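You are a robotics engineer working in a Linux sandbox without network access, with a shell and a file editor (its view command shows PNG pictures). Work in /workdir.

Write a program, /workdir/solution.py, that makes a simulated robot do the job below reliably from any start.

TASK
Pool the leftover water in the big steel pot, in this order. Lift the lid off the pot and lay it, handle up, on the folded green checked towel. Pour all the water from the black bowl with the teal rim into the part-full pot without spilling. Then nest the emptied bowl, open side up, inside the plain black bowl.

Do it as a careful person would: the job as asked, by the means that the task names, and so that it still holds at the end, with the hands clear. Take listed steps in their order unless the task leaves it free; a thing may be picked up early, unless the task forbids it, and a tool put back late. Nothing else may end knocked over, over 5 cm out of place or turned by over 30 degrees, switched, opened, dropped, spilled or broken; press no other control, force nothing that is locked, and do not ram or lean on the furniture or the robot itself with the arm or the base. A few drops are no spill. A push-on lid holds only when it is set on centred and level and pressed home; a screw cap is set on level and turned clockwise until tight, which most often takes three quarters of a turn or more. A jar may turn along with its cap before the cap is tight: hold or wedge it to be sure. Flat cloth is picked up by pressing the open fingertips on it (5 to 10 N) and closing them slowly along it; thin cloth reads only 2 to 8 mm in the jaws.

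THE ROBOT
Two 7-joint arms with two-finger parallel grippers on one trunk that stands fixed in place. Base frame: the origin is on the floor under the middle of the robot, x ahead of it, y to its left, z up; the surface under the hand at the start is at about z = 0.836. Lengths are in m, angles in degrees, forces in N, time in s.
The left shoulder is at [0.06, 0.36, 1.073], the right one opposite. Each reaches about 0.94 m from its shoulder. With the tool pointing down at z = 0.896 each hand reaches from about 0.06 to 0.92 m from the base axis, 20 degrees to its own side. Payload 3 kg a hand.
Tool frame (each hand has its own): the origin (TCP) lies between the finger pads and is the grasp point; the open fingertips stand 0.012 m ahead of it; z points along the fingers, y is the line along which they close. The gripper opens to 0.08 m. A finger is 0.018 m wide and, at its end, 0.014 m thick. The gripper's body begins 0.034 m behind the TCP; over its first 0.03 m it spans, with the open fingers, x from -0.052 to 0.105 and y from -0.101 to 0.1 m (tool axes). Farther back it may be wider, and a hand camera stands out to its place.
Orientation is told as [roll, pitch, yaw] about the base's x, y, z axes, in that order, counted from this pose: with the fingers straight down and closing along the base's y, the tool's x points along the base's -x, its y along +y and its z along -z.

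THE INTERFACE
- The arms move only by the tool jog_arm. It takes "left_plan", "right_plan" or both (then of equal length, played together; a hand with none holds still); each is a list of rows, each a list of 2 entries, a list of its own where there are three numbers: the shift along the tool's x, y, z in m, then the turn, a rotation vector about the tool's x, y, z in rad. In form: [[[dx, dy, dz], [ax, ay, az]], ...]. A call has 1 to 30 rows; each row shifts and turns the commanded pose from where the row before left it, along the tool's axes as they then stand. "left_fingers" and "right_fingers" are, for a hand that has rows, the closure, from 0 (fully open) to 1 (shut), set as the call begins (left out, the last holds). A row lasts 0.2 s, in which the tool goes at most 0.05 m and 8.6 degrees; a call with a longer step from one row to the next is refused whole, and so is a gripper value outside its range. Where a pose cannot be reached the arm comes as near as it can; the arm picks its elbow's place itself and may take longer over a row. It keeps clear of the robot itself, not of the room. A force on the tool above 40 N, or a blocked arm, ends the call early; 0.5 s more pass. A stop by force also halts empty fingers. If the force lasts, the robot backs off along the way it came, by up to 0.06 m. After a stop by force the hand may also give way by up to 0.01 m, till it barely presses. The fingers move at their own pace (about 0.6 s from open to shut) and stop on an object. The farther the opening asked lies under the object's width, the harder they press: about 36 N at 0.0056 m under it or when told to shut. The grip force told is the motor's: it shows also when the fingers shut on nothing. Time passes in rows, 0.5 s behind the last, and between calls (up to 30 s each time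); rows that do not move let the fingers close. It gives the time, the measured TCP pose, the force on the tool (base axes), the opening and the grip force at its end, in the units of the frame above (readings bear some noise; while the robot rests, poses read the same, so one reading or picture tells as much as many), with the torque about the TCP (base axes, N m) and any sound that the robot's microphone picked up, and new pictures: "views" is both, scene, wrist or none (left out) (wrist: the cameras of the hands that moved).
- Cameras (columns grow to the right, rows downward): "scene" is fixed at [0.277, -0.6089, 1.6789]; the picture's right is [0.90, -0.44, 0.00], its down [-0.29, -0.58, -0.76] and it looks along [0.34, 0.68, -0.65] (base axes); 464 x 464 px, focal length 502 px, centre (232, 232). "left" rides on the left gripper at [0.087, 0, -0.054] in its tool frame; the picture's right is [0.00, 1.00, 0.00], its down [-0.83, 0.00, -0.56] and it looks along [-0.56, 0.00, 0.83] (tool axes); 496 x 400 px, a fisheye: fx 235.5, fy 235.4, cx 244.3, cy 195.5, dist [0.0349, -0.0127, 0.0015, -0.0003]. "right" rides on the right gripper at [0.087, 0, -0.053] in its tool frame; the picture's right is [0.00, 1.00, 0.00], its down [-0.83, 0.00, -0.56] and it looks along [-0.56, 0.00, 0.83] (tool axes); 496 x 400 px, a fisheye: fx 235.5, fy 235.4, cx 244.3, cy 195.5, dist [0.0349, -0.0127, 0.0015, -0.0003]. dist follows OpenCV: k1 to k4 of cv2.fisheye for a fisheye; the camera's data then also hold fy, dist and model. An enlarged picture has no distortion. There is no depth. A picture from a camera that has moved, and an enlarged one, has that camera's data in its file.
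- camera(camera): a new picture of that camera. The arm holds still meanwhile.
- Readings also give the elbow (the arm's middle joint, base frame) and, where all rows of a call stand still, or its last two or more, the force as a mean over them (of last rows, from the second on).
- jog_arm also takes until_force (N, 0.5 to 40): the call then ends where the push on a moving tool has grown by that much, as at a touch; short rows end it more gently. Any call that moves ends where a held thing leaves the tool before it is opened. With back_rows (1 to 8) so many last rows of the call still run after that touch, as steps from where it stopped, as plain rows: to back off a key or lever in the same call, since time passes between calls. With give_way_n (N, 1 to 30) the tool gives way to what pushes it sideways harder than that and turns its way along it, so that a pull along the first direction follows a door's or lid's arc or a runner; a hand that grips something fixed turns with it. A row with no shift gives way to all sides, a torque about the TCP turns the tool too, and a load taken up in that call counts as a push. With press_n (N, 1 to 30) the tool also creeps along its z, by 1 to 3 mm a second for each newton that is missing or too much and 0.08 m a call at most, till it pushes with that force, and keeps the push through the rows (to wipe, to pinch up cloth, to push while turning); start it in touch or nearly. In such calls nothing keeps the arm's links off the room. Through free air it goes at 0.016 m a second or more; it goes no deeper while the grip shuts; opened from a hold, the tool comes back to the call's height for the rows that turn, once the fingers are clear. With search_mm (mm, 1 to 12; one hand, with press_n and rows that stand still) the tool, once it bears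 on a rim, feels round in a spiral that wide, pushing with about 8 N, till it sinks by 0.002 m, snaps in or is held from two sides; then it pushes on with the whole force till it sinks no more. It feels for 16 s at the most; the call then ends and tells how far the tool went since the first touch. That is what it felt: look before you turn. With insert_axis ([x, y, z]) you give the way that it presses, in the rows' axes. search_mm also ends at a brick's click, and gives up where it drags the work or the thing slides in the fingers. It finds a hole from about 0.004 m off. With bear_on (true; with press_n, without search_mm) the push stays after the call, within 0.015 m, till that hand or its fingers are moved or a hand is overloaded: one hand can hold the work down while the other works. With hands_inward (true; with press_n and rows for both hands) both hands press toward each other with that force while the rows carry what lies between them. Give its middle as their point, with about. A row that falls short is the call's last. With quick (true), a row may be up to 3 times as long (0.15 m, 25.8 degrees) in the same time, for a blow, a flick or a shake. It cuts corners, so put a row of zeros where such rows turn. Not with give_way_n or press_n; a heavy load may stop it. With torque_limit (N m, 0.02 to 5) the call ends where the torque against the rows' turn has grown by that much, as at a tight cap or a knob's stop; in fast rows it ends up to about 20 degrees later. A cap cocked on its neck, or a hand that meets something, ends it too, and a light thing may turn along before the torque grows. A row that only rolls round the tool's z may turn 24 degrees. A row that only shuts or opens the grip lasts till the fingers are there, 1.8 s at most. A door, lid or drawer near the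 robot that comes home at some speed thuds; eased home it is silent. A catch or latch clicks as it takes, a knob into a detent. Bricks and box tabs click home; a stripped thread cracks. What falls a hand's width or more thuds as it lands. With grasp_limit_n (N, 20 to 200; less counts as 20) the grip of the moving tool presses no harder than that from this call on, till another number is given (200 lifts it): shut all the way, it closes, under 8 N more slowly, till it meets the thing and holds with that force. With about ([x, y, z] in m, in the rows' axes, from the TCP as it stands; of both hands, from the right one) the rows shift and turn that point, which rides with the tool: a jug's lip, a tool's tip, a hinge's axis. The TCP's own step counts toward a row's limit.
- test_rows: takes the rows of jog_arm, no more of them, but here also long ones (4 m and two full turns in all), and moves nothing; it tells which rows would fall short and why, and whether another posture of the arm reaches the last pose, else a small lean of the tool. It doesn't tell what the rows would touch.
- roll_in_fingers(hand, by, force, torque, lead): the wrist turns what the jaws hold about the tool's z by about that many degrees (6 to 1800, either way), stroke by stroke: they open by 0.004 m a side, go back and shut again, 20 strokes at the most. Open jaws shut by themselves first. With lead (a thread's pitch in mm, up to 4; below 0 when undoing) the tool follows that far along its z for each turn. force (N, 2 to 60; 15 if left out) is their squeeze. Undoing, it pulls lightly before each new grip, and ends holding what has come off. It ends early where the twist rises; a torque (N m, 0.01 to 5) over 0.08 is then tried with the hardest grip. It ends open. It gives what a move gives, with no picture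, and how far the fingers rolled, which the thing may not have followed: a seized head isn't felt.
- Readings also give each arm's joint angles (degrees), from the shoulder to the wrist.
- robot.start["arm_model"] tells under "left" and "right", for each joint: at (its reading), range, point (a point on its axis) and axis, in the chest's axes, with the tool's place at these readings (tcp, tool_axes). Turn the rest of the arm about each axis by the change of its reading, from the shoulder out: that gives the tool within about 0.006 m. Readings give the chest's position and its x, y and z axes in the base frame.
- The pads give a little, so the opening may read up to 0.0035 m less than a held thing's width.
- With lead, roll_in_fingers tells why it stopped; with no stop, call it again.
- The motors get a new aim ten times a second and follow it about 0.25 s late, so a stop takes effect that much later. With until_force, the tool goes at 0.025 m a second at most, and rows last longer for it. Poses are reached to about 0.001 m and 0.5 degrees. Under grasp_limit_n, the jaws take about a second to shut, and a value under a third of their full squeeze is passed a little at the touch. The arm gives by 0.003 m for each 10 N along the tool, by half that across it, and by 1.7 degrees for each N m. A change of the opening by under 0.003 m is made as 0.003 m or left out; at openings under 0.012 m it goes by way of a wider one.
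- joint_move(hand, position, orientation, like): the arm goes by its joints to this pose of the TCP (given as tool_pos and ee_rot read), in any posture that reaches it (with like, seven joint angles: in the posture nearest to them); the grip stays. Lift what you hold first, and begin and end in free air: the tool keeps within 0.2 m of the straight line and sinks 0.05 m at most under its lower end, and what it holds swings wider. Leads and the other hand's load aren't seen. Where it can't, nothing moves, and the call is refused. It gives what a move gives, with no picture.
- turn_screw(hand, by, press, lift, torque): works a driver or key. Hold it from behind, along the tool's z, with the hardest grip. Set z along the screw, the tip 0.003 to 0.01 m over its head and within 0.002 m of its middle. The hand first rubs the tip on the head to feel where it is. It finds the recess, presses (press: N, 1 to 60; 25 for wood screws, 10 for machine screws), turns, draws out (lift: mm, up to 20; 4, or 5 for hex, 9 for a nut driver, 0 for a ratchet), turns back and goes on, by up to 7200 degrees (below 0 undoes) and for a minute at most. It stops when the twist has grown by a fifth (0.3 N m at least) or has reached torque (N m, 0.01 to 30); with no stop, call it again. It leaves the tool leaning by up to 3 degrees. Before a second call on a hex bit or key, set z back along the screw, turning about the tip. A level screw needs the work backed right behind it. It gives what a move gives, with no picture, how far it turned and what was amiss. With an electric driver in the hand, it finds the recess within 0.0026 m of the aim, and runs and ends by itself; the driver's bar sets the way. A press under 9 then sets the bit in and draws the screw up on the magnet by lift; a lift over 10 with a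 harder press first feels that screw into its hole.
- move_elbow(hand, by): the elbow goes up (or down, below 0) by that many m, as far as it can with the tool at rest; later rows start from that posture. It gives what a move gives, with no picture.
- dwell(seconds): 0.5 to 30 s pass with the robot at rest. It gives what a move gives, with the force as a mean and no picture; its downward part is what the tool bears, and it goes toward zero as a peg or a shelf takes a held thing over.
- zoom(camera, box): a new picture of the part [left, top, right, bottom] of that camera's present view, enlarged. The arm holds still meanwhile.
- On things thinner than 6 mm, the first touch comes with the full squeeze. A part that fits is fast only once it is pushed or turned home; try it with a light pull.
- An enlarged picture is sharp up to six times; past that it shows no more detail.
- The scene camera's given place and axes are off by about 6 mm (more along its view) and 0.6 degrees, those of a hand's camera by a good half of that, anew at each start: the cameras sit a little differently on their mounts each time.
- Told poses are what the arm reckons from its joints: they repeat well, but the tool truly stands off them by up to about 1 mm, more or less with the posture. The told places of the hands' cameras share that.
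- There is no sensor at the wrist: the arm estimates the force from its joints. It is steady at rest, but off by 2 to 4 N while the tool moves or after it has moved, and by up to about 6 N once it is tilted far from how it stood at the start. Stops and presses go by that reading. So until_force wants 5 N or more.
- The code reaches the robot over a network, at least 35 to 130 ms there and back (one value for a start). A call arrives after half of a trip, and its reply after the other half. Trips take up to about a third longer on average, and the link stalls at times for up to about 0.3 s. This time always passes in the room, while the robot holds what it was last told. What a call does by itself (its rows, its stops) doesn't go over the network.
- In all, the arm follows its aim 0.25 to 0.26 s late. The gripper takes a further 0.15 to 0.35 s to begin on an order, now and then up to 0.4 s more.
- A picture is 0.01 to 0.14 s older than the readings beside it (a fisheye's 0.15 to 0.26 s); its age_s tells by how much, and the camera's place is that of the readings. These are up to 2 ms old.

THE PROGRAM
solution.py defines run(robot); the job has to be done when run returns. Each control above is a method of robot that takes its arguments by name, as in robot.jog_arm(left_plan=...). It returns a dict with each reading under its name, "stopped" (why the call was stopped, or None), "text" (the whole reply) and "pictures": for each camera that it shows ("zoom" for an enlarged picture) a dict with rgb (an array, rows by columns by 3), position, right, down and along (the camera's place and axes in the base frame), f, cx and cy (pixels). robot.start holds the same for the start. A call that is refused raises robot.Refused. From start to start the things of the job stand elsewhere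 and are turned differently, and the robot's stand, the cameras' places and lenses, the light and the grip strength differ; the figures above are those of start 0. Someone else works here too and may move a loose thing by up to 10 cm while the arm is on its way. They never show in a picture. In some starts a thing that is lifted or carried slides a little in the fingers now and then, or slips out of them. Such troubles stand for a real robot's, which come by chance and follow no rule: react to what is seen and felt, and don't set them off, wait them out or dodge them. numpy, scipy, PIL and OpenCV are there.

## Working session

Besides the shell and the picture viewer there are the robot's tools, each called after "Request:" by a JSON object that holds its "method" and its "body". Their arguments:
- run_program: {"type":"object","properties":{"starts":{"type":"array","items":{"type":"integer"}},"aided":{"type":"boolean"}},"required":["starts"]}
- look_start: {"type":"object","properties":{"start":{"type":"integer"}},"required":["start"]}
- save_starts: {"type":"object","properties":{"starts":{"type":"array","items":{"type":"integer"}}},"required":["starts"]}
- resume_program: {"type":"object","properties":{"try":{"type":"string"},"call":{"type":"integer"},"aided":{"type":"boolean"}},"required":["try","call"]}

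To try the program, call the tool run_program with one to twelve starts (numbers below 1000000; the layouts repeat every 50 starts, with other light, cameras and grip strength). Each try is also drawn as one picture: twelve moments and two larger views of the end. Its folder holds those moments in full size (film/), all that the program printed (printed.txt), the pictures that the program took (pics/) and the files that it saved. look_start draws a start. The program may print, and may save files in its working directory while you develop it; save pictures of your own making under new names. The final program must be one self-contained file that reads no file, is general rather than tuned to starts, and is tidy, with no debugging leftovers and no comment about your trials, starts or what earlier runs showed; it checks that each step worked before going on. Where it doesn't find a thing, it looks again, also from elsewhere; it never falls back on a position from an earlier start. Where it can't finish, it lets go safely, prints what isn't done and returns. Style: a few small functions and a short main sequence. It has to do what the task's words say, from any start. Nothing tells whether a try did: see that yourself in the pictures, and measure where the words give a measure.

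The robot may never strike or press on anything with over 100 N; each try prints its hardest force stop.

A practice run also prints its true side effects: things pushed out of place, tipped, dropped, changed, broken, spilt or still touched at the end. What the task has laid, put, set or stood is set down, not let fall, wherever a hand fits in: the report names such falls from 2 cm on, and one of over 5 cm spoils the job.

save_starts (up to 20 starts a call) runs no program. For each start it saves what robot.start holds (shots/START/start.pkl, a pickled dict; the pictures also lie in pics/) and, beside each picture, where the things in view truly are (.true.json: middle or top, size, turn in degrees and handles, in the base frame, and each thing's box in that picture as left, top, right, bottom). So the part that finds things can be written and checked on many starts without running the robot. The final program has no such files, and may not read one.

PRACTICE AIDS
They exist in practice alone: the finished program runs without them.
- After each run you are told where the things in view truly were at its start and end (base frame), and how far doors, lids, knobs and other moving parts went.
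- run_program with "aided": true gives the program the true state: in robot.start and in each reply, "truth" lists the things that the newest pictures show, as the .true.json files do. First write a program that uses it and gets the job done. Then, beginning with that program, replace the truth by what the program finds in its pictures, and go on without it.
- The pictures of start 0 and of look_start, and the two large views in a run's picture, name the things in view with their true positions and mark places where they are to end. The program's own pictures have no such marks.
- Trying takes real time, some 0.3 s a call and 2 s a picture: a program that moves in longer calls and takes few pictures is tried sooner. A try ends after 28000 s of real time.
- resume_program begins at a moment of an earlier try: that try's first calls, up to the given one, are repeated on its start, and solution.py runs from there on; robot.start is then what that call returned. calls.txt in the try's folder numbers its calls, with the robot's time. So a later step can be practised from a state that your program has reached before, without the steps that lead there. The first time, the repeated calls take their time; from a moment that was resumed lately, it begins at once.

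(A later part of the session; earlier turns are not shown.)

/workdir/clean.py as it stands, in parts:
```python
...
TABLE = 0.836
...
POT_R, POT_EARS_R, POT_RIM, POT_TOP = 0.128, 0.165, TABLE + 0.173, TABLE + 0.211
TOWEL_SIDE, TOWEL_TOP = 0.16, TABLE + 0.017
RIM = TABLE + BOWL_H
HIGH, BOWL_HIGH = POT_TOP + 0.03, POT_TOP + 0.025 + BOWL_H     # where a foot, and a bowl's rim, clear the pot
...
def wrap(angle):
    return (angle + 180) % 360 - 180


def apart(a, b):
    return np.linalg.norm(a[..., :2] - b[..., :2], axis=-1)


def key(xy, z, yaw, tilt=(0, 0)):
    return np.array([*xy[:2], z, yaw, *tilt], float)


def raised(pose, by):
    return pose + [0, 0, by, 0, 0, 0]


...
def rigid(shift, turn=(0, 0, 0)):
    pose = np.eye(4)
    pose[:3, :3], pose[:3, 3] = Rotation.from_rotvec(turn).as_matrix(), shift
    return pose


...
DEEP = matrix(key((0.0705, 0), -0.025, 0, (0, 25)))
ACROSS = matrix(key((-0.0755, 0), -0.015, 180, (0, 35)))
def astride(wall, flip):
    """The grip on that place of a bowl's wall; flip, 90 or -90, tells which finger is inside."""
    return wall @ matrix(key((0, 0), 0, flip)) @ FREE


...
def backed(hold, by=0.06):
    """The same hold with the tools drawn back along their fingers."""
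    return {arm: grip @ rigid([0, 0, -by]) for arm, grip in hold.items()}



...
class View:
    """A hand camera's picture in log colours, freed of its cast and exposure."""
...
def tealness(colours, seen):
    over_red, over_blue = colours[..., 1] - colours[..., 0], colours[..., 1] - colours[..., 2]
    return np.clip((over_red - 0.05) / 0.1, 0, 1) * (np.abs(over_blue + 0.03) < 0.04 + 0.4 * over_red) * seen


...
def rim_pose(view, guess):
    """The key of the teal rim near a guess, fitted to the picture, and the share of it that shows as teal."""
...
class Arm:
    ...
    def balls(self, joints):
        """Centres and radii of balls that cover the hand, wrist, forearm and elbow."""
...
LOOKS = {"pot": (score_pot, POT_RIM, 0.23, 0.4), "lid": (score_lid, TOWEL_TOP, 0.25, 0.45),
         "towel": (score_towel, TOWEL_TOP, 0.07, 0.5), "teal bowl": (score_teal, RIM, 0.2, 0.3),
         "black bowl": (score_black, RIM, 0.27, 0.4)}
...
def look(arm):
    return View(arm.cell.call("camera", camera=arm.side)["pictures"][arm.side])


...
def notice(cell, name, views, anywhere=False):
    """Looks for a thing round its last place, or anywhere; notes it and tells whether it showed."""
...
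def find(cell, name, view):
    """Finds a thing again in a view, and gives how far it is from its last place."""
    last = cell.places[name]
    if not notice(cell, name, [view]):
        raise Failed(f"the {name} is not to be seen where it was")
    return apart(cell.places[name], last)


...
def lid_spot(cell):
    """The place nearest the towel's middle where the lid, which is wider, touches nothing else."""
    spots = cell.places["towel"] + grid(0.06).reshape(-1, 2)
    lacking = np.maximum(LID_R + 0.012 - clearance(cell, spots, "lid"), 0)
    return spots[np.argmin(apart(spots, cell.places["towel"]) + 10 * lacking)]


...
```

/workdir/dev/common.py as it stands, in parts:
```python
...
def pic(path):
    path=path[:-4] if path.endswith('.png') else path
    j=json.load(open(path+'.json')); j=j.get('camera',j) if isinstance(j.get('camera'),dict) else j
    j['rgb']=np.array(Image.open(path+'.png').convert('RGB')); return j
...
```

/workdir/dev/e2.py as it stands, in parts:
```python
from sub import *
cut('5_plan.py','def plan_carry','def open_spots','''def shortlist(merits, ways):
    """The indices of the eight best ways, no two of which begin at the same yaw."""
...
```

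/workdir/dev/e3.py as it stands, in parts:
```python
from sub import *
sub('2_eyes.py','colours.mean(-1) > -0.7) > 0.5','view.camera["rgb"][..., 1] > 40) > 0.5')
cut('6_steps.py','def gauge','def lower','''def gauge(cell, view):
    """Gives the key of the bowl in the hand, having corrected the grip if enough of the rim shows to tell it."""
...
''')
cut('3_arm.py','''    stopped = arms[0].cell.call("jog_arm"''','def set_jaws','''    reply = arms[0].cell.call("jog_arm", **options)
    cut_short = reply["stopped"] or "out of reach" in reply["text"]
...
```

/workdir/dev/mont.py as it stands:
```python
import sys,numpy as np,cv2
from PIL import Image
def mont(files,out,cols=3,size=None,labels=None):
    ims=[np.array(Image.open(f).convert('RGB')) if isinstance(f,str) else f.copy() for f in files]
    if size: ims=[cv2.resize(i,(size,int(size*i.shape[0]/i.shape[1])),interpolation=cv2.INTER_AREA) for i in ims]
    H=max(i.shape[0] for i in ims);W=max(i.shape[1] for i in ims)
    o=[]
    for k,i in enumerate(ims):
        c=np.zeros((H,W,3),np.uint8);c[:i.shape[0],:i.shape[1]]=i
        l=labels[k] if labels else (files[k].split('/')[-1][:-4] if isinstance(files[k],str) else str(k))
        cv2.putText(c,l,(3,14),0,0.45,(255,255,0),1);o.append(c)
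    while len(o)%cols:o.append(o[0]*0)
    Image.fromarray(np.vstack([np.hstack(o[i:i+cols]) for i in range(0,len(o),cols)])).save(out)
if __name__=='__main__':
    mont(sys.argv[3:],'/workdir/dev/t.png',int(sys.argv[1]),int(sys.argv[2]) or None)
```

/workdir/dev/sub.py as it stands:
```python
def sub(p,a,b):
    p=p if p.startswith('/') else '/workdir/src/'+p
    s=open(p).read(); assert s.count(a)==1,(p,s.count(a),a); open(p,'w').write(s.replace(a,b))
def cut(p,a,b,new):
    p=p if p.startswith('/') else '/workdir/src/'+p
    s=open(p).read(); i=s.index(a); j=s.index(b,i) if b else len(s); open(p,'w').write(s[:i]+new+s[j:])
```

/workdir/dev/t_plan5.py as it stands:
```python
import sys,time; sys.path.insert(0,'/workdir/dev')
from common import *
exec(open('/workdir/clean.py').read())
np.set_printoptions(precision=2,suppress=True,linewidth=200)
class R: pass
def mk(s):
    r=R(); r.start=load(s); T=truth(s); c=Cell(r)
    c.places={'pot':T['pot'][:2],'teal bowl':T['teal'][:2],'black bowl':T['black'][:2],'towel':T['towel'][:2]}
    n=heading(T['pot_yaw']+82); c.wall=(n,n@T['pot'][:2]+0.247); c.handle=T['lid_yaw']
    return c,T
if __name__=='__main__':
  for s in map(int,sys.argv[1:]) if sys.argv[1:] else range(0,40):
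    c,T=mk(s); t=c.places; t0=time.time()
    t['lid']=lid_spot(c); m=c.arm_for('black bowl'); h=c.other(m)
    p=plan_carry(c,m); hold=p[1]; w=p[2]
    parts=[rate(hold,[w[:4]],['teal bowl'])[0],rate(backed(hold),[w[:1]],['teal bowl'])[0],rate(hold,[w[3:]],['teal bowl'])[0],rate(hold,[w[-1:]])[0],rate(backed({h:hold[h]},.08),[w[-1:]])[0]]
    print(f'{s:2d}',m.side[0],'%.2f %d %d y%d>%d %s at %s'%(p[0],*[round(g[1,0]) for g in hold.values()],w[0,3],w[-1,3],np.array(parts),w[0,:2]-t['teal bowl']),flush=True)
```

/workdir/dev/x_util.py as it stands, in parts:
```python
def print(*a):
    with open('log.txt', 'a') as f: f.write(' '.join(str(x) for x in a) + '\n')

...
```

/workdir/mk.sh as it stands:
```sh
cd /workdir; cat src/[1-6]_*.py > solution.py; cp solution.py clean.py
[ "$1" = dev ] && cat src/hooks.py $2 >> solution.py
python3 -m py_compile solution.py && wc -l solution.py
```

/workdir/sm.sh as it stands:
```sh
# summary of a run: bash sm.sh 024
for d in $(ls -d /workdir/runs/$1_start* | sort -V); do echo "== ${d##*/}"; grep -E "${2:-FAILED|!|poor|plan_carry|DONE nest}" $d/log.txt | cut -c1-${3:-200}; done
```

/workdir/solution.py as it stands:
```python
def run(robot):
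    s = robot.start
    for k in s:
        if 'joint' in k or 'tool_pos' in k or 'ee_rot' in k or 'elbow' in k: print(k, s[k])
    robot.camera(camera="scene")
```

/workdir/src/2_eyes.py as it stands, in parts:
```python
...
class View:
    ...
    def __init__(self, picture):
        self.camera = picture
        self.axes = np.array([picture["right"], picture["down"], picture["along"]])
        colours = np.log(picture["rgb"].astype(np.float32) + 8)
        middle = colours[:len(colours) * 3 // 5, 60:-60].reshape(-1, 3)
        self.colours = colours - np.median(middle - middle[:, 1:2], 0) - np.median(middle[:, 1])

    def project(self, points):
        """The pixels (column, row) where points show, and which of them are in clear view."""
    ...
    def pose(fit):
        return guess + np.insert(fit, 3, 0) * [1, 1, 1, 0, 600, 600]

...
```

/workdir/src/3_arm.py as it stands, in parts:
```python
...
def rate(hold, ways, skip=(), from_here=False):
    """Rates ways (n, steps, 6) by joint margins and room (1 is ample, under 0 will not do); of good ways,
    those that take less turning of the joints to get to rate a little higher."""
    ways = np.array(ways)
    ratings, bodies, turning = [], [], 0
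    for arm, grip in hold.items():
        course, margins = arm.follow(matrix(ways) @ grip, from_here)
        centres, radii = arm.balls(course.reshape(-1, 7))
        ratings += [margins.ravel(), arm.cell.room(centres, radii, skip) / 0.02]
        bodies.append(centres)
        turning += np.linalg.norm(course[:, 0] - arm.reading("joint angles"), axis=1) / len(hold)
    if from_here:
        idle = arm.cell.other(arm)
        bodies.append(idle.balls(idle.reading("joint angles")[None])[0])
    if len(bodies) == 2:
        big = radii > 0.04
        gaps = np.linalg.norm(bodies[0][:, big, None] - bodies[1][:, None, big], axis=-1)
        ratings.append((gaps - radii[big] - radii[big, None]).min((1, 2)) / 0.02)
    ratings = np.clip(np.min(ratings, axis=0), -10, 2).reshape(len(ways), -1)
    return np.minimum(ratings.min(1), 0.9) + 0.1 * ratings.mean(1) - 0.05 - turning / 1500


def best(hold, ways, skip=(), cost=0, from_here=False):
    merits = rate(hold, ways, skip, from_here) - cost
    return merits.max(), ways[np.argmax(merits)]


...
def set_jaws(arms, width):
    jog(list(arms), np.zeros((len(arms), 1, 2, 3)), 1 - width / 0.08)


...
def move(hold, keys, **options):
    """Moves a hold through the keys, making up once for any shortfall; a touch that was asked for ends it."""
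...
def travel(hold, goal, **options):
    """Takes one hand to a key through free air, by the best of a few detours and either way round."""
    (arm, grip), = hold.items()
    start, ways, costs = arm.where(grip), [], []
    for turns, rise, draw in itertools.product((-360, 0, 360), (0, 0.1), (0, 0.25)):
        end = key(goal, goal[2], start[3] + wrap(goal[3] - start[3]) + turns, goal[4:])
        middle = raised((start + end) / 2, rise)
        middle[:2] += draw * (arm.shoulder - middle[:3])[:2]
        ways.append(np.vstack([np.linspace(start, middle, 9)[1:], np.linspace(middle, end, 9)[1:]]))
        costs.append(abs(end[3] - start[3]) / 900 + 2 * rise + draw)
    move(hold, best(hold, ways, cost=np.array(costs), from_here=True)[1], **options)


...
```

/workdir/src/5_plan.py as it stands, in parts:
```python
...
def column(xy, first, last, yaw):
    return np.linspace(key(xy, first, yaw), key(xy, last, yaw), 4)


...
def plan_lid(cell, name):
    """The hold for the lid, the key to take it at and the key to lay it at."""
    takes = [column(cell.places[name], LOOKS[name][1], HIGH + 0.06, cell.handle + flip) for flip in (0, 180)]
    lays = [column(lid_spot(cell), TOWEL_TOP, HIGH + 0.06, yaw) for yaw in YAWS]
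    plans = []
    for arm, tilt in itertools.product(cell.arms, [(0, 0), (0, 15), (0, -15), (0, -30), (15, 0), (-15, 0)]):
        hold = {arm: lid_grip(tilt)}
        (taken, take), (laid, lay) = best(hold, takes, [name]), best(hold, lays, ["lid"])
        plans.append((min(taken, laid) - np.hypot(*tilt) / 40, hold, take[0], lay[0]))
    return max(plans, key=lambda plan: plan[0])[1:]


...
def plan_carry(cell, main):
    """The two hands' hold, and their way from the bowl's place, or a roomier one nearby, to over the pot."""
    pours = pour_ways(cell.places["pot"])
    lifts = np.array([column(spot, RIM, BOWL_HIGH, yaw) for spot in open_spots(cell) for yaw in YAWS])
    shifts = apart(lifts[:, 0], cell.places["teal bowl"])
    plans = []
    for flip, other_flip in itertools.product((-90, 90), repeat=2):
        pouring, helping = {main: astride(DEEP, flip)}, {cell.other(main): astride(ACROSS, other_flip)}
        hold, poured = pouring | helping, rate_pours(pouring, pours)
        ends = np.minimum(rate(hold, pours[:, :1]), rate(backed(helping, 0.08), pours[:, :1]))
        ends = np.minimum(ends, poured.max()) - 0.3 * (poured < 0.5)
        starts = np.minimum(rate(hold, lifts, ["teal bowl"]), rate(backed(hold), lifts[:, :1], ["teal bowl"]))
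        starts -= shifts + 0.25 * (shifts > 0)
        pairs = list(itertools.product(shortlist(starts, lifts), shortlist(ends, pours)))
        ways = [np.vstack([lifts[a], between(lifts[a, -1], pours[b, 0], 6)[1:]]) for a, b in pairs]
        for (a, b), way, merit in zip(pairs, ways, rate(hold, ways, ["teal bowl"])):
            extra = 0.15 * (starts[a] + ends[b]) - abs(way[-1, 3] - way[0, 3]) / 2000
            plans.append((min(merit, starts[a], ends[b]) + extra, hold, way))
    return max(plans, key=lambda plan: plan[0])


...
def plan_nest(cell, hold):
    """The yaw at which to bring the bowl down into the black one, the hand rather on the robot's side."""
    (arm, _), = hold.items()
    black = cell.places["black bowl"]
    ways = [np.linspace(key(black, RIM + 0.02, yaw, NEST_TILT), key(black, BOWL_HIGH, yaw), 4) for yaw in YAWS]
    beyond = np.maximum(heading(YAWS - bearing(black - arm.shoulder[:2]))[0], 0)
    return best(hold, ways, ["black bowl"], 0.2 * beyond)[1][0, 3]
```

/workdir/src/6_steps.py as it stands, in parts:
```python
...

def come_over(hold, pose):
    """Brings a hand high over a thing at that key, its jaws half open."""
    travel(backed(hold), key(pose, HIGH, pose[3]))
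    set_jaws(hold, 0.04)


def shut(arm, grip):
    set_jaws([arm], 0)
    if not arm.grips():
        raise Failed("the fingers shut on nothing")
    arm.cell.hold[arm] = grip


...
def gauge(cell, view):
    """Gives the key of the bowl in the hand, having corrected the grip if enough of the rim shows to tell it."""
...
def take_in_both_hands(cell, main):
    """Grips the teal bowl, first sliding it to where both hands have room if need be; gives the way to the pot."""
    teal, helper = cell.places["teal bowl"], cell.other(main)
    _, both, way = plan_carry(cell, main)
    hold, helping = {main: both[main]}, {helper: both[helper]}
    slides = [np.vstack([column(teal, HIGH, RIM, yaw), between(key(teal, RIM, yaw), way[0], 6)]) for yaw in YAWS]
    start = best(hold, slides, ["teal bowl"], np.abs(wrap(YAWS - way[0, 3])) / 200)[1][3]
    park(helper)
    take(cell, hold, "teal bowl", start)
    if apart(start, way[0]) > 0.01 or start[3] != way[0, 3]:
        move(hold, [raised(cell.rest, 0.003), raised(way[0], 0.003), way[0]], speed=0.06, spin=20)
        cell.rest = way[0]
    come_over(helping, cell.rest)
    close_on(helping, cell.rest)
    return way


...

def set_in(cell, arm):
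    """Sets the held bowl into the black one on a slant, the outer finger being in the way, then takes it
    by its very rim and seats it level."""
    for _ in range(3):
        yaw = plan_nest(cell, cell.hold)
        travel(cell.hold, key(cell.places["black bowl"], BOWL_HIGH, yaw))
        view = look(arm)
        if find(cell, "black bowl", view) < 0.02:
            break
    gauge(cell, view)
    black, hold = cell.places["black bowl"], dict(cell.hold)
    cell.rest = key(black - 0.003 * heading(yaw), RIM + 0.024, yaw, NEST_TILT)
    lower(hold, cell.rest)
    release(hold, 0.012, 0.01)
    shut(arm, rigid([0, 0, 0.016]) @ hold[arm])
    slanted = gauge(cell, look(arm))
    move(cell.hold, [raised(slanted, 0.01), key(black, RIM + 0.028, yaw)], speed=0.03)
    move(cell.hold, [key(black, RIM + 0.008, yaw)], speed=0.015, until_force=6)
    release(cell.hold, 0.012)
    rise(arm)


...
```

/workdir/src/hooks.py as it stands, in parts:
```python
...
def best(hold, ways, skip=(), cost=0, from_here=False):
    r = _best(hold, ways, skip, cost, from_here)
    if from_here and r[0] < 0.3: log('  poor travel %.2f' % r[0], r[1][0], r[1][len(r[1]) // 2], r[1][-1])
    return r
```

View /workdir/dev/t.png

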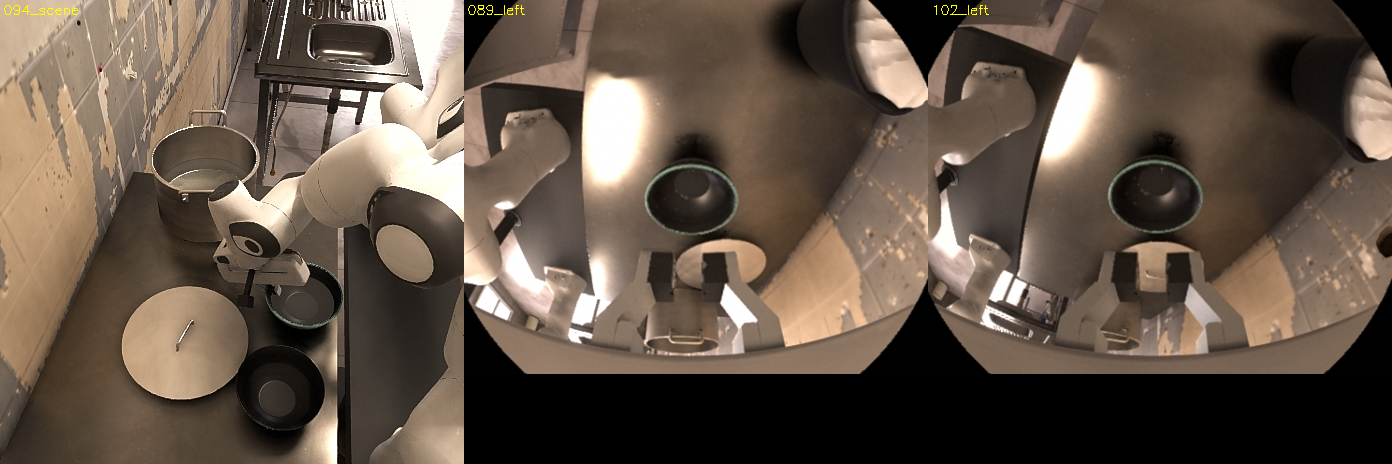

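```bash
cd /workdir; cat > dev/t_gap2.py <<'EOF'
import sys,re,glob; sys.path.insert(0,'/workdir/dev')
from t_plan5 import *
def gap(c,ql,qr):
    (a,r),(b,_)=c.arms[0].balls(np.array([ql],float)),c.arms[1].balls(np.array([qr],float))
    G=np.linalg.norm(a[0][:,None]-b[0][None],axis=-1)-r-r[:,None]; big=r>0.04
    G[~(big|big[:,None])]=9; i=np.unravel_index(G.argmin(),G.shape)
    return '%.3f %s'%(G.min(),tuple(map(int,i)))
for d in sorted(glob.glob('runs/02[457]_start*')):
    s=int(d.split('start')[1]); c,T=mk(s); L=[l for l in open(d+'/log.txt') if l.startswith('close_on')]
    for a,b in zip(L,L[1:]):
        if ' l p' in a and ' r p' in b and '0.88' in b.split('p[')[1].split(']')[0].split()[-1]:
            qa,qb=[eval(x.split(' q')[1]) for x in (a,b)]; print(s,gap(c,qa,qb),end=' | ')
EOF
python3 dev/t_gap2.py; cat > dev/t_fit.py <<'EOF'
import sys; sys.path.insert(0,'/workdir/dev')
from common import *
from mont import mont
exec(open('/workdir/clean.py').read())
ims=[]
for f in ['027_start19/pics/089','027_start19/pics/102']:
    j=pic('runs/'+f+'_left.png'); v=View(j); c=cv2.GaussianBlur(v.colours,(0,0),1)
    teal=tealness(c-[0,0.03,0.03],j['rgb'][...,1]>40)>0.5
    im=j['rgb'].copy(); im[teal]=(255,0,255); ims.append(im); print(rim_pose(v,key((0.445,0.399),RIM+0.01,0)))
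mont(ims,'dev/t.png',2,None)
EOF
python3 dev/t_fit.py
```

```text
1 0.052 (27, 1) | 11 0.071 (27, 1) | 11 0.076 (27, 1) | 2 0.059 (27, 1) | 24 -0.017 (27, 11) | 25 0.017 (27, 28) | 33 -0.062 (27, 27) | 36 -0.034 (27, 27) | 5 0.022 (28, 29) | 5 0.057 (27, 28) | 5 0.060 (27, 28) | 5 0.063 (27, 28) | 11 0.063 (27, 1) | 12 0.061 (27, 1) | 12 0.061 (27, 1) | 13 0.051 (28, 27) | 14 0.056 (28, 27) | 27 0.083 (27, 19) | 5 0.019 (28, 29) | 5 0.054 (27, 28) | 5 0.040 (27, 28) | 15 0.067 (27, 1) | 16 0.051 (27, 11) | 17 -0.042 (27, 27) | 18 0.071 (27, 1) | 19 0.059 (27, 1) | 20 0.064 (27, 1) | 21 0.061 (27, 1) | 22 0.056 (27, 1) | 23 0.066 (27, 1) | 26 0.061 (27, 1) | 28 0.021 (28, 27) | 5 0.017 (28, 29) | (array([ 0.40106676,  0.46377003,  1.00434419,  0.        , 17.71498972,
       -6.15982152]), np.float64(0.6152777777777778))
(array([0.44179231, 0.39873853, 0.92133561, 0.        , 2.17703684,
       0.09458532]), np.float64(1.0))
```

View /workdir/dev/t.png

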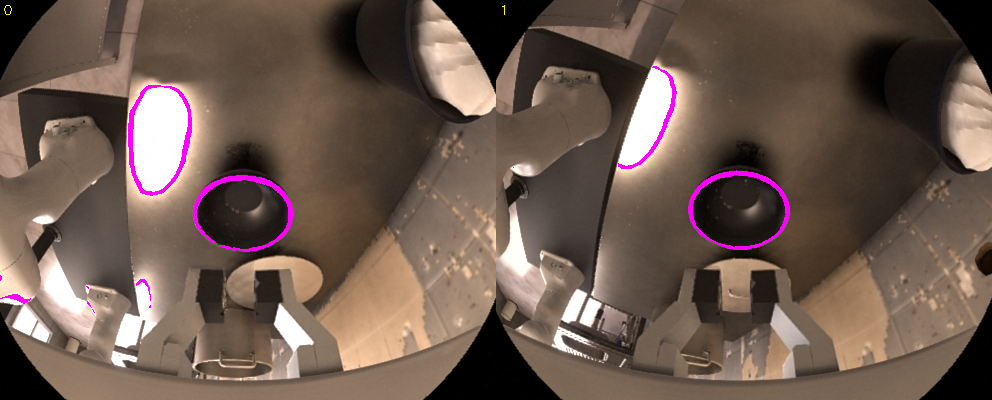

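```bash
cd /workdir/dev && cat > e4.py <<'EOF'
from sub import *
cut('3_arm.py','    if len(bodies) == 2:','    ratings = np.clip','''    for one, two in itertools.permutations(bodies, 2):
        gaps = np.linalg.norm(one[:, radii > 0.04, None] - two[:, None], axis=-1) - radii[radii > 0.04, None] - radii
        ratings.append(gaps.min((1, 2)) / 0.02 - 1)
''')
sub('2_eyes.py','''np.median(middle[:, 1])
''','''np.median(middle[:, 1])
        self.colours[picture["rgb"][..., 0] > 240] = self.colours.max()     # glare has no hue
''')
sub('5_plan.py','''        starts = np.minimum(rate(hold, lifts, ["teal bowl"]), rate(backed(hold), lifts[:, :1], ["teal bowl"]))
''','''        hovering = pouring | {arm: rigid([0, 0, HIGH - RIM]) @ grip for arm, grip in backed(helping).items()}
        starts = np.min([rate(hold, lifts, ["teal bowl"]), rate(backed(hold), lifts[:, :1], ["teal bowl"]),
                         rate(hovering, lifts[:, :1], ["teal bowl"])], axis=0)
''')
sub('6_steps.py','''    for _ in range(3):
        try:
            return step(cell)''','''    for _ in range(5):
        try:
            return step(cell)''')
EOF
python3 e4.py; cd ..; bash mk.sh dev; python3 dev/t_fit.py; time python3 dev/t_plan5.py | awk '{printf "%s%s", $0, (NR%2?"  ||  ":"\n")}'
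```

```text
986 solution.py
(array([ 0.4425884 ,  0.39910544,  0.92089111,  0.        ,  2.37057908,
       -0.09824338]), np.float64(1.0))
(array([0.44179231, 0.39873853, 0.92133561, 0.        , 2.17703684,
       0.09458532]), np.float64(1.0))
 0 l 0.34 1 1 y90>90 [0.19 0.25 0.97 1.   1.01] at [0. 0.]  ||   1 l 1.02 1 -1 y15>60 [0.9  0.89 0.91 0.9  0.92] at [0. 0.]
 2 l 0.79 1 -1 y30>60 [0.87 0.87 0.92 0.89 0.92] at [ 0.   -0.04]  ||   3 l 0.71 1 -1 y30>60 [0.85 0.86 0.91 0.92 0.92] at [0.04 0.08]
 4 l 0.67 1 -1 y30>60 [0.84 0.87 0.92 0.89 0.91] at [-0.08 -0.08]  ||   5 l 0.70 -1 1 y-165>-210 [0.89 0.87 0.96 0.96 0.95] at [0.   0.12]
 6 l 0.79 1 -1 y30>60 [0.72 0.58 0.91 0.93 0.92] at [0. 0.]  ||   7 l 0.74 1 -1 y30>60 [0.87 0.87 0.91 0.92 0.92] at [0.04 0.08]
 8 l 0.70 1 -1 y30>60 [0.9  0.9  0.93 0.88 0.91] at [ 0.   -0.12]  ||   9 l 0.78 1 -1 y30>60 [0.88 0.86 0.91 0.92 0.92] at [ 0.   -0.04]
10 l 0.71 1 -1 y30>60 [0.89 0.88 0.92 0.92 0.92] at [ 0.   -0.12]  ||  11 l 0.75 1 -1 y15>60 [0.61 0.59 0.91 0.91 0.93] at [0. 0.]
12 l 0.91 1 -1 y30>75 [0.72 0.69 0.92 0.92 0.89] at [0. 0.]  ||  13 l 0.73 1 -1 y15>75 [0.89 0.87 0.93 0.92 0.88] at [0.   0.08]
14 l 1.12 1 -1 y30>60 [0.88 0.88 0.91 0.89 0.91] at [0. 0.]  ||  15 l 0.73 1 -1 y30>60 [0.91 0.89 0.92 0.88 0.91] at [-0.08 -0.04]
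16 l 0.64 1 -1 y30>60 [0.82 0.87 0.92 0.91 0.91] at [ 0.   -0.12]  ||  17 l 0.52 1 -1 y30>75 [0.77 0.77 0.93 0.94 0.91] at [0.   0.16]
18 l 0.84 1 -1 y30>60 [0.79 0.62 0.9  0.93 0.93] at [0. 0.]  ||  19 l 0.89 1 -1 y30>60 [0.71 0.89 0.91 0.89 0.92] at [0. 0.]
20 l 0.74 1 -1 y30>60 [0.9  0.89 0.93 0.89 0.92] at [ 0.   -0.04]  ||  21 l 0.93 1 -1 y30>60 [0.85 0.71 0.9  0.89 0.91] at [0. 0.]
22 l 0.38 1 -1 y0>75 [0.63 0.58 0.59 0.9  0.87] at [ 0.   -0.08]  ||  23 l 1.13 1 -1 y30>60 [0.89 0.89 0.91 0.89 0.91] at [0. 0.]
24 l 0.57 1 -1 y15>60 [0.89 0.87 0.91 0.9  0.92] at [0.04 0.16]  ||  25 l 0.72 -1 1 y-180>-255 [0.91 0.88 0.98 0.97 1.01] at [0.   0.08]
26 l 0.91 1 -1 y15>60 [0.9  0.89 0.92 0.89 0.92] at [0. 0.]  ||  27 l 0.92 1 1 y90>90 [0.68 0.72 0.99 1.   1.01] at [0. 0.]
28 l 0.72 1 -1 y15>75 [  0.88   0.82 -10.17   0.95   0.91] at [0.   0.04]  ||  29 l 0.65 1 -1 y30>60 [0.88 0.75 0.91 0.92 0.92] at [0.   0.04]
30 l 0.54 1 1 y90>90 [0.67 0.65 0.98 1.   1.01] at [0.04 0.04]  ||  31 l 0.61 1 -1 y15>60 [0.74 0.8  0.91 0.89 0.91] at [ 0.   -0.04]
32 l 0.13 1 -1 y30>60 [0.38 0.68 0.92 0.89 0.91] at [ 0.   -0.12]  ||  33 l 0.53 1 -1 y15>75 [ 0.88  0.82 -9.2   0.92  0.88] at [0.04 0.2 ]
34 l 1.13 1 -1 y30>60 [0.9  0.9  0.92 0.92 0.91] at [0. 0.]  ||  35 l 0.59 1 -1 y30>75 [0.83 0.87 0.94 0.94 0.91] at [0.   0.16]
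36 l 0.66 1 -1 y30>60 [0.89 0.89 0.92 0.92 0.92] at [0.   0.16]  ||  37 l 1.13 1 -1 y30>60 [0.89 0.89 0.92 0.89 0.92] at [0. 0.]
38 l 0.70 1 -1 y30>60 [0.89 0.88 0.92 0.89 0.92] at [0.04 0.12]  ||  39 l 0.73 1 -1 y30>60 [0.9  0.89 0.92 0.92 0.91] at [-0.04 -0.08]
real	3m37.580s
user	3m35.263s
sys	0m1.804s
```

```bash
cd /workdir; cat > dev/t_hov.py <<'EOF'
import sys; sys.path.insert(0,'/workdir/dev')
from t_plan5 import *
for s,yaw,f,g in [(22,-15,90,-90),(22,-15,-90,90),(2,15,90,-90),(4,15,90,-90),(15,15,90,-90),(20,30,90,-90),(12,0,90,-90),(0,45,90,-90),(11,0,90,-90),(27,90,90,90),(32,15,90,-90)]:
    c,T=mk(s); t=c.places; t['lid']=lid_spot(c); L,Rr=c.arms
    k=key(t['teal bowl'],RIM,yaw); out=[]
    for by,up in [(0,0),(.06,0),(.06,.04),(.06,.08),(.06,.12),(.06,.176),(.12,0),(.16,0)]:
        hold={L:astride(DEEP,f),Rr:rigid([0,0,up])@astride(ACROSS,g)@rigid([0,0,-by])}
        out.append(rate(hold,[[k]],['teal bowl'])[0])
    print(s,yaw,f,g,round(astride(DEEP,f)[1,0]),np.array(out))
EOF
python3 dev/t_hov.py
```

```text
22 -15 90 -90 -1 [ 0.53  0.53  0.53 -0.62 -1.57 -1.45  0.53  0.53]
22 -15 -90 90 1 [ 0.72  0.72  0.62 -0.58 -1.52 -1.34  0.72  0.72]
2 15 90 -90 -1 [ 0.3   0.3   0.3   0.03 -0.86 -0.77  0.3   0.3 ]
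4 15 90 -90 -1 [ 0.48  0.48  0.48 -0.72 -1.62 -1.36  0.48  0.48]
15 15 90 -90 -1 [ 0.42  0.42  0.42 -0.48 -1.38 -1.18  0.42  0.42]
20 30 90 -90 -1 [-11.16 -11.16 -11.16 -11.16 -11.16 -11.16 -11.16 -11.16]
12 0 90 -90 -1 [ 0.27  0.28  0.28 -0.25 -1.05 -0.8   0.28  0.28]
0 45 90 -90 -1 [-11.17 -11.16 -11.16 -11.16 -11.16 -11.16 -11.16 -11.16]
11 0 90 -90 -1 [-1.72 -1.72 -1.72 -1.71 -1.82 -1.71 -1.72 -1.71]
27 90 90 90 -1 [-11.16 -11.16 -11.16 -11.16 -11.15 -11.15 -11.16 -11.16]
32 15 90 -90 -1 [-0.03 -0.03 -0.03 -1.25 -2.29 -2.86 -0.03 -0.03]
```

```bash
cd /workdir/dev && cat > e5.py <<'EOF'
from sub import *
cut('5_plan.py','        hovering = pouring','        starts -= shifts','''        starts = np.minimum(rate(hold, lifts, ["teal bowl"]), rate(backed(hold), lifts[:, :1], ["teal bowl"]))
''')
cut('6_steps.py','def come_over','def shut','')
sub('6_steps.py','''    come_over(hold, pose)
''','''    set_jaws(hold, 0.04)
    travel(backed(hold), key(pose, HIGH, pose[3]))
''')
sub('6_steps.py','''    come_over(helping, cell.rest)
''','''    set_jaws(helping, 0.04)
    travel(backed(helping), raised(cell.rest, 0.04))
''')
cut('3_arm.py','    for turns, rise, draw in','    move(hold, best(','''    for turns, late, up, draw in itertools.product((-360, 0, 360), (0, 0.5), (0, 0.1), (0, 0.25)):
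        end = key(goal, goal[2], start[3] + wrap(goal[3] - start[3]) + turns, goal[4:])
        middle = end + (0.5 - late) * (start - end)
        middle[:2] += draw * (arm.shoulder - middle[:3])[:2]
        middle[2] = (start[2] + end[2]) / 2 + up
        ways.append(np.vstack([np.linspace(start, middle, 9)[1:], np.linspace(middle, end, 9)[1:]]))
        costs.append(abs(end[3] - start[3]) / 900 + 0.4 * late + 2 * up + draw)
''')
sub('hooks.py',"if from_here and r[0] < 0.3:","if from_here and len(r[1]) > 1 and r[0] < 0.3:")
EOF
python3 e5.py; cd ..; bash mk.sh dev; (python3 dev/t_plan5.py $(seq 0 19) > /tmp/a.txt & python3 dev/t_plan5.py $(seq 20 39) > /tmp/b.txt; wait); paste -d'|' /tmp/a.txt /tmp/b.txt
```

```text
981 solution.py
 0 l 0.48 1 -1 y45>60 [0.31 0.49 0.92 0.93 0.92] at [0. 0.]|20 l 1.14 1 -1 y30>60 [0.91 0.9  0.93 0.89 0.92] at [0. 0.]
 1 l 1.14 1 -1 y0>60 [0.92 0.94 0.92 0.9  0.92] at [0. 0.]|21 l 1.13 1 -1 y15>60 [0.9  0.89 0.92 0.89 0.91] at [0. 0.]
 2 l 1.15 1 -1 y15>75 [0.92 0.96 0.94 0.94 0.9 ] at [0. 0.]|22 l 0.70 1 -1 y-15>75 [0.53 0.97 0.56 0.9  0.87] at [0. 0.]
 3 l 0.75 1 -1 y15>60 [0.92 0.92 0.93 0.92 0.92] at [0.   0.12]|23 l 1.14 1 -1 y15>75 [0.93 0.92 0.94 0.94 0.9 ] at [0. 0.]
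 4 l 0.83 1 -1 y15>60 [0.62 0.94 0.64 0.89 0.91] at [0. 0.]|24 l 0.68 1 -1 y0>60 [0.91 0.91 0.92 0.9  0.92] at [0.   0.16]
 5 l 0.70 -1 1 y-165>-210 [0.89 0.87 0.96 0.96 0.95] at [0.   0.12]|25 l 0.72 -1 1 y-180>-255 [0.91 0.88 0.98 0.97 1.01] at [0.   0.08]
 6 l 0.82 1 -1 y15>60 [0.92 0.91 0.93 0.93 0.92] at [0.   0.04]|26 l 1.13 1 -1 y15>60 [0.9  0.89 0.92 0.89 0.92] at [0. 0.]
 7 l 0.76 1 -1 y15>60 [0.93 0.94 0.94 0.92 0.92] at [0.04 0.12]|27 l 0.93 1 1 y90>90 [0.68 0.72 0.99 1.   1.01] at [0. 0.]
 8 l 0.99 1 -1 y30>60 [0.76 0.89 0.81 0.88 0.91] at [0. 0.]|28 l 0.76 1 -1 y15>75 [0.92 0.91 0.94 0.95 0.91] at [0.04 0.08]
 9 l 0.97 1 -1 y0>60 [0.75 0.89 0.78 0.92 0.92] at [0. 0.]|29 l 0.80 1 -1 y15>60 [0.92 0.92 0.94 0.92 0.92] at [0.   0.08]
10 l 1.16 1 -1 y30>60 [0.91 0.91 0.92 0.92 0.92] at [0. 0.]|30 l 0.74 1 -1 y30>75 [0.84 0.89 0.93 0.94 0.9 ] at [0.   0.04]
11 l 0.75 1 -1 y15>60 [0.61 0.59 0.91 0.91 0.93] at [0. 0.]|31 l 0.63 1 -1 y15>60 [0.74 0.8  0.91 0.89 0.91] at [ 0.   -0.04]
12 l 1.12 1 -1 y0>75 [0.91 0.93 0.93 0.92 0.89] at [0. 0.]|32 l 0.73 1 -1 y15>60 [0.91 0.93 0.92 0.89 0.91] at [ 0.   -0.12]
13 l 0.77 1 -1 y0>75 [0.91 0.92 0.93 0.92 0.88] at [0.   0.08]|33 l 0.58 1 -1 y0>75 [0.91 0.93 0.93 0.92 0.88] at [0.   0.24]
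14 l 1.14 1 -1 y15>60 [0.92 0.92 0.92 0.89 0.91] at [0. 0.]|34 l 1.17 1 -1 y15>60 [0.92 0.93 0.93 0.92 0.91] at [0. 0.]
15 l 1.01 1 -1 y15>60 [0.78 0.95 0.79 0.88 0.91] at [0. 0.]|35 l 0.72 1 -1 y15>75 [0.92 0.91 0.94 0.94 0.91] at [0.04 0.12]
16 l 0.84 1 -1 y30>60 [0.62 0.91 0.92 0.91 0.91] at [0. 0.]|36 l 0.71 1 -1 y15>60 [0.93 0.92 0.93 0.92 0.92] at [0.   0.16]
17 l 0.69 1 -1 y15>75 [0.92 0.92 0.94 0.94 0.91] at [0.04 0.16]|37 l 1.15 1 -1 y15>75 [0.93 0.93 0.95 0.94 0.91] at [0. 0.]
18 l 0.84 1 -1 y30>60 [0.79 0.62 0.9  0.93 0.93] at [0. 0.]|38 l 0.81 1 -1 y0>60 [0.91 0.9  0.92 0.89 0.92] at [0.   0.04]
19 l 0.93 1 -1 y30>60 [0.71 0.89 0.91 0.89 0.92] at [0. 0.]|39 l 0.78 1 -1 y15>60 [0.92 0.94 0.93 0.92 0.91] at [-0.04 -0.08]
```

```bash
cd /workdir/dev && cat > e6.py <<'EOF'
from sub import *
sub('5_plan.py','''    takes = [column(cell.places[name], LOOKS[name][1], HIGH + 0.06, cell.handle + flip) for flip in (0, 180)]
''','''    place = cell.places[name]
    z = POT_RIM if name == "pot" else TOWEL_TOP if apart(place, cell.places["towel"]) < 0.2 else TABLE
    takes = [column(place, z, HIGH + 0.06, cell.handle + flip) for flip in (0, 180)]
''')
cut('6_steps.py','def set_in','    cell.rest = key(black - 0.003','''def hover_over_black(cell, arm):
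    """Brings the held bowl to just over the black one, looking from high and from low; gives its yaw."""
    for _ in range(4):
        yaw = plan_nest(cell, cell.hold)
        travel(cell.hold, key(cell.places["black bowl"], BOWL_HIGH, yaw))
        find(cell, "black bowl", look(arm))
        black = cell.places["black bowl"]
        move(cell.hold, [key(black, BOWL_HIGH, yaw), key(black, RIM + 0.11, yaw)], speed=0.12)
        view = look(arm)
        gauge(cell, view)
        if notice(cell, "black bowl", [view]) and apart(cell.places["black bowl"], black) < 0.02:
            break
    cell.places["black bowl"] = black
    return yaw


def set_in(cell, arm):
    """Sets the held bowl into the black one on a slant, the outer finger being in the way, then takes it
    by its very rim and seats it level."""
    yaw = hover_over_black(cell, arm)
    black, hold = cell.places["black bowl"], dict(cell.hold)
''')
EOF
python3 e6.py; cd ..; bash mk.sh dev
```

```text
993 solution.py
```

Request:
{"method": "run_program", "body": {"starts": [22,29,30,31,32,34,35,37,38,39], "aided": true}}

```text
start 22: the program ran to its end; ended at 216 s after 83 calls; force stops 0; side effects: none; picture: runs/029_start22/film.png
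truly, at the start (base frame, m): pot lid middle [0.562, -0.218, 1.026], turned -130.0 degrees; folded tea towel middle [0.525, 0.184, 0.844], turned -22.0 degrees; plastic bowl middle [0.287, 0.068, 0.869], turned -99.0 degrees; stock pot middle [0.562, -0.218, 0.942], turned -82.0 degrees; black bowl top [0.324, 0.285, 0.84], turned 91.0 degrees
truly, at the end (base frame, m): pot lid middle [0.519, 0.189, 0.87], turned -105.0 degrees; plastic bowl middle [0.321, 0.287, 0.879], turned -93.0 degrees; stock pot middle [0.562, -0.218, 0.942], turned -82.0 degrees; black bowl top [0.319, 0.288, 0.84], turned 87.0 degrees

start 29: the program ran to its end; ended at 201 s after 84 calls; force stops 0; side effects: none; picture: runs/029_start29/film.png
truly, at the start (base frame, m): pot lid middle [0.562, -0.068, 1.026], turned -130.0 degrees; folded tea towel middle [0.559, 0.313, 0.844], turned -180.0 degrees; plastic bowl middle [0.285, 0.056, 0.869], turned -11.0 degrees; stock pot middle [0.562, -0.068, 0.942], turned -82.0 degrees; black bowl top [0.322, 0.594, 0.84], turned 131.0 degrees
truly, at the end (base frame, m): pot lid middle [0.568, 0.303, 0.87], turned -15.0 degrees; plastic bowl middle [0.327, 0.59, 0.877], turned 87.0 degrees; stock pot middle [0.562, -0.068, 0.942], turned -82.0 degrees; black bowl top [0.327, 0.59, 0.84], turned 132.0 degrees; plastic bowl middle [0.327, 0.59, 0.869], turned 132.0 degrees

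start 30: the program ran to its end; ended at 198 s after 83 calls; force stops 0; side effects: none; picture: runs/029_start30/film.png
truly, at the start (base frame, m): pot lid middle [0.612, -0.118, 1.026], turned -130.0 degrees; folded tea towel middle [0.67, 0.209, 0.844], turned 59.0 degrees; plastic bowl middle [0.38, 0.188, 0.869], turned -170.0 degrees; stock pot middle [0.612, -0.118, 0.942], turned -82.0 degrees; black bowl top [0.543, 0.448, 0.84], turned 109.0 degrees
truly, at the end (base frame, m): pot lid middle [0.664, 0.212, 0.87], turned -165.0 degrees; plastic bowl middle [0.546, 0.447, 0.878], turned -138.0 degrees; stock pot middle [0.612, -0.118, 0.942], turned -82.0 degrees; black bowl top [0.547, 0.446, 0.84], turned 109.0 degrees; plastic bowl middle [0.547, 0.446, 0.869], turned 109.0 degrees

start 31: the program ran to its end; ended at 205 s after 85 calls; force stops 0; side effects: none; picture: runs/029_start31/film.png
truly, at the start (base frame, m): pot lid middle [0.562, -0.118, 1.026], turned -130.0 degrees; folded tea towel middle [0.59, 0.19, 0.844], turned 91.0 degrees; plastic bowl middle [0.289, 0.102, 0.869], turned -23.0 degrees; stock pot middle [0.562, -0.118, 0.942], turned -82.0 degrees; black bowl top [0.424, 0.471, 0.84], turned -36.0 degrees; plastic bowl middle [0.424, 0.471, 0.869], turned -36.0 degrees
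truly, at the end (base frame, m): pot lid middle [0.583, 0.192, 0.87], turned 0.0 degrees; plastic bowl middle [0.427, 0.468, 0.877], turned 50.0 degrees; stock pot middle [0.562, -0.118, 0.942], turned -82.0 degrees; black bowl top [0.427, 0.468, 0.84], turned -40.0 degrees; plastic bowl middle [0.427, 0.468, 0.869], turned -40.0 degrees

start 32: the program ran to its end; ended at 208 s after 85 calls; force stops 0; side effects: none; picture: runs/029_start32/film.png
truly, at the start (base frame, m): pot lid middle [0.562, -0.118, 1.026], turned -130.0 degrees; folded tea towel middle [0.682, 0.438, 0.844], turned -94.0 degrees; plastic bowl middle [0.439, 0.282, 0.869], turned 119.0 degrees; stock pot middle [0.562, -0.118, 0.942], turned -82.0 degrees; black bowl top [0.427, 0.492, 0.84], turned -90.0 degrees
truly, at the end (base frame, m): pot lid middle [0.666, 0.437, 0.87], turned -15.0 degrees; plastic bowl middle [0.43, 0.491, 0.879], turned -131.0 degrees; stock pot middle [0.562, -0.118, 0.942], turned -82.0 degrees; black bowl top [0.43, 0.488, 0.84], turned -86.0 degrees; plastic bowl middle [0.43, 0.488, 0.869], turned -86.0 degrees

start 34: the program ran to its end; ended at 199 s after 83 calls; force stops 0; side effects: none; picture: runs/029_start34/film.png
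truly, at the start (base frame, m): pot lid middle [0.562, -0.068, 1.026], turned -130.0 degrees; folded tea towel middle [0.632, 0.238, 0.844], turned -128.0 degrees; plastic bowl middle [0.307, 0.16, 0.869], turned -85.0 degrees; stock pot middle [0.562, -0.068, 0.942], turned -82.0 degrees; black bowl top [0.399, 0.536, 0.84], turned -139.0 degrees
truly, at the end (base frame, m): pot lid middle [0.637, 0.235, 0.87], turned -15.0 degrees; plastic bowl middle [0.404, 0.533, 0.879], turned 19.0 degrees; stock pot middle [0.562, -0.068, 0.942], turned -82.0 degrees; black bowl top [0.405, 0.531, 0.84], turned -138.0 degrees; plastic bowl middle [0.405, 0.531, 0.869], turned -138.0 degrees

start 35: the program ran to its end; ended at 210 s after 85 calls; force stops 0; side effects: none; picture: runs/029_start35/film.png
truly, at the start (base frame, m): pot lid middle [0.612, -0.118, 1.026], turned -130.0 degrees; folded tea towel middle [0.726, 0.438, 0.844], turned 115.0 degrees; plastic bowl middle [0.355, -0.037, 0.869], turned 93.0 degrees; stock pot middle [0.612, -0.118, 0.942], turned -82.0 degrees; black bowl top [0.352, 0.529, 0.84], turned 103.0 degrees
truly, at the end (base frame, m): pot lid middle [0.708, 0.43, 0.87], turned 30.0 degrees; plastic bowl middle [0.35, 0.532, 0.878], turned 124.0 degrees; stock pot middle [0.612, -0.118, 0.942], turned -82.0 degrees; black bowl top [0.35, 0.531, 0.84], turned 102.0 degrees; plastic bowl middle [0.35, 0.531, 0.869], turned 102.0 degrees

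start 37: the program ran to its end; ended at 206 s after 83 calls; force stops 0; side effects: none; picture: runs/029_start37/film.png
truly, at the start (base frame, m): pot lid middle [0.562, -0.118, 1.026], turned -130.0 degrees; folded tea towel middle [0.64, 0.288, 0.844], turned 93.0 degrees; plastic bowl middle [0.295, 0.134, 0.869], turned -167.0 degrees; stock pot middle [0.562, -0.118, 0.942], turned -82.0 degrees; black bowl top [0.417, 0.46, 0.84], turned 163.0 degrees; plastic bowl middle [0.417, 0.46, 0.869], turned 163.0 degrees
truly, at the end (base frame, m): pot lid middle [0.635, 0.285, 0.87], turned -15.0 degrees; plastic bowl middle [0.418, 0.46, 0.884], turned -100.0 degrees; stock pot middle [0.562, -0.118, 0.942], turned -82.0 degrees; black bowl top [0.417, 0.457, 0.84], turned 162.0 degrees; plastic bowl middle [0.417, 0.457, 0.869], turned 162.0 degrees

start 38: the program ran to its end; ended at 193 s after 73 calls; force stops 0; side effects: none; picture: runs/029_start38/film.png
truly, at the start (base frame, m): pot lid middle [0.562, -0.168, 1.026], turned -130.0 degrees; folded tea towel middle [0.682, 0.225, 0.844], turned -11.0 degrees; plastic bowl middle [0.284, 0.012, 0.869], turned -12.0 degrees; stock pot middle [0.562, -0.168, 0.942], turned -82.0 degrees; black bowl top [0.313, 0.413, 0.84], turned 136.0 degrees
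truly, at the end (base frame, m): pot lid middle [0.663, 0.228, 0.87], turned 15.0 degrees; plastic bowl middle [0.309, 0.408, 0.884], turned -14.0 degrees; stock pot middle [0.562, -0.168, 0.942], turned -82.0 degrees; black bowl top [0.305, 0.406, 0.84], turned 136.0 degrees; plastic bowl middle [0.305, 0.406, 0.869], turned 136.0 degrees

start 39: the program ran to its end; ended at 205 s after 84 calls; force stops 0; side effects: none; picture: runs/029_start39/film.png
truly, at the start (base frame, m): pot lid middle [0.562, -0.068, 1.026], turned -130.0 degrees; folded tea towel middle [0.607, 0.348, 0.844], turned -139.0 degrees; plastic bowl middle [0.361, 0.238, 0.869], turned -22.0 degrees; stock pot middle [0.562, -0.068, 0.942], turned -82.0 degrees; black bowl top [0.314, 0.599, 0.84], turned 171.0 degrees
truly, at the end (base frame, m): pot lid middle [0.603, 0.347, 0.87], turned -15.0 degrees; plastic bowl middle [0.314, 0.599, 0.881], turned 116.0 degrees; stock pot middle [0.562, -0.068, 0.942], turned -82.0 degrees; black bowl top [0.314, 0.597, 0.84], turned 168.0 degrees; plastic bowl middle [0.314, 0.597, 0.869], turned 168.0 degrees
```

```bash
cd /workdir; bash sm.sh 029 'FAILED|!|poor' 170; for d in runs/029_*; do echo "${d##*/} $(grep -A3 -m1 plan_nest $d/log.txt | grep see | sed 's/.*bowl//' | tr '\n' ' ' | tr -s ' ') $(grep 'DONE nest' $d/log.txt | sed 's/.*teal//')"; done; python3 dev/mont.py 4 400 $(for s in 22 30 35 38; do ls runs/029_start$s/pics/*_left.png | tail -3 | head -1; done)
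```

```text
== 029_start22
  poor travel 0.28 [  0.358  -0.571   1.145 -85.312   0.     32.883] [  0.266  -0.247   1.036 -47.812   0.     15.345] [  0.29    0.072   0.941 -15.      0.      0.   ]
== 029_start29
   ! 43 jog_arm  ["right hand out of reach, approached as far as the arm can: row 1 (row 1: the arm can't take that pose from this posture; short by 0.0 m and 4.0 degree"
== 029_start30
== 029_start31
== 029_start32
== 029_start34
== 029_start35
== 029_start37
== 029_start38
== 029_start39
029_start22  True [0.67] [0.326 0.288] err [2. 3.] False [0.16] [0.334 0.321] err [10. 36.]   [0.321, 0.287, 0.879] t4 black [0.319, 0.288, 0.869] t0
029_start29  True [0.79] [0.327 0.594] err [ 5. -0.] False [0.11] [0.29 0.631] err [-32. 37.]   [0.327, 0.59, 0.877] t0 black [0.327, 0.59, 0.869] t0
029_start30  True [0.72] [0.54 0.45] err [-3. 2.] False [0.13] [0.653 0.31 ] err [ 110. -138.]   [0.546, 0.447, 0.878] t2 black [0.547, 0.446, 0.869] t0
029_start31  True [0.75] [0.434 0.47 ] err [10. -1.] False [0.19] [0.409 0.469] err [-15. -2.]   [0.427, 0.468, 0.877] t0 black [0.427, 0.468, 0.869] t0
029_start32  True [0.65] [0.427 0.488] err [-0. -4.] False [0.17] [0.403 0.498] err [-24. 6.]   [0.43, 0.491, 0.879] t3 black [0.43, 0.488, 0.869] t0
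029_start34  True [0.78] [0.402 0.541] err [3. 5.] False [0.16] [0.4 0.54] err [1. 4.]   [0.404, 0.533, 0.879] t3 black [0.405, 0.531, 0.869] t0
029_start35  True [0.74] [0.353 0.528] err [ 1. -1.] False [0.18] [0.479 0.688] err [127. 159.]   [0.35, 0.532, 0.878] t1 black [0.35, 0.531, 0.869] t0
029_start37  True [0.68] [0.418 0.459] err [ 1. -1.] False [0.17] [0.398 0.456] err [-19. -4.]   [0.418, 0.46, 0.884] t6 black [0.417, 0.457, 0.869] t0
029_start38  True [0.69] [0.31 0.405] err [-3. -8.] True [0.29] [0.315 0.404] err [ 2. -9.]   [0.309, 0.408, 0.884] t6 black [0.305, 0.406, 0.869] t0
029_start39  True [0.71] [0.317 0.596] err [ 3. -3.] False [0.15] [0.288 0.609] err [-26. 10.]   [0.314, 0.599, 0.881] t2 black [0.314, 0.597, 0.869] t0
```

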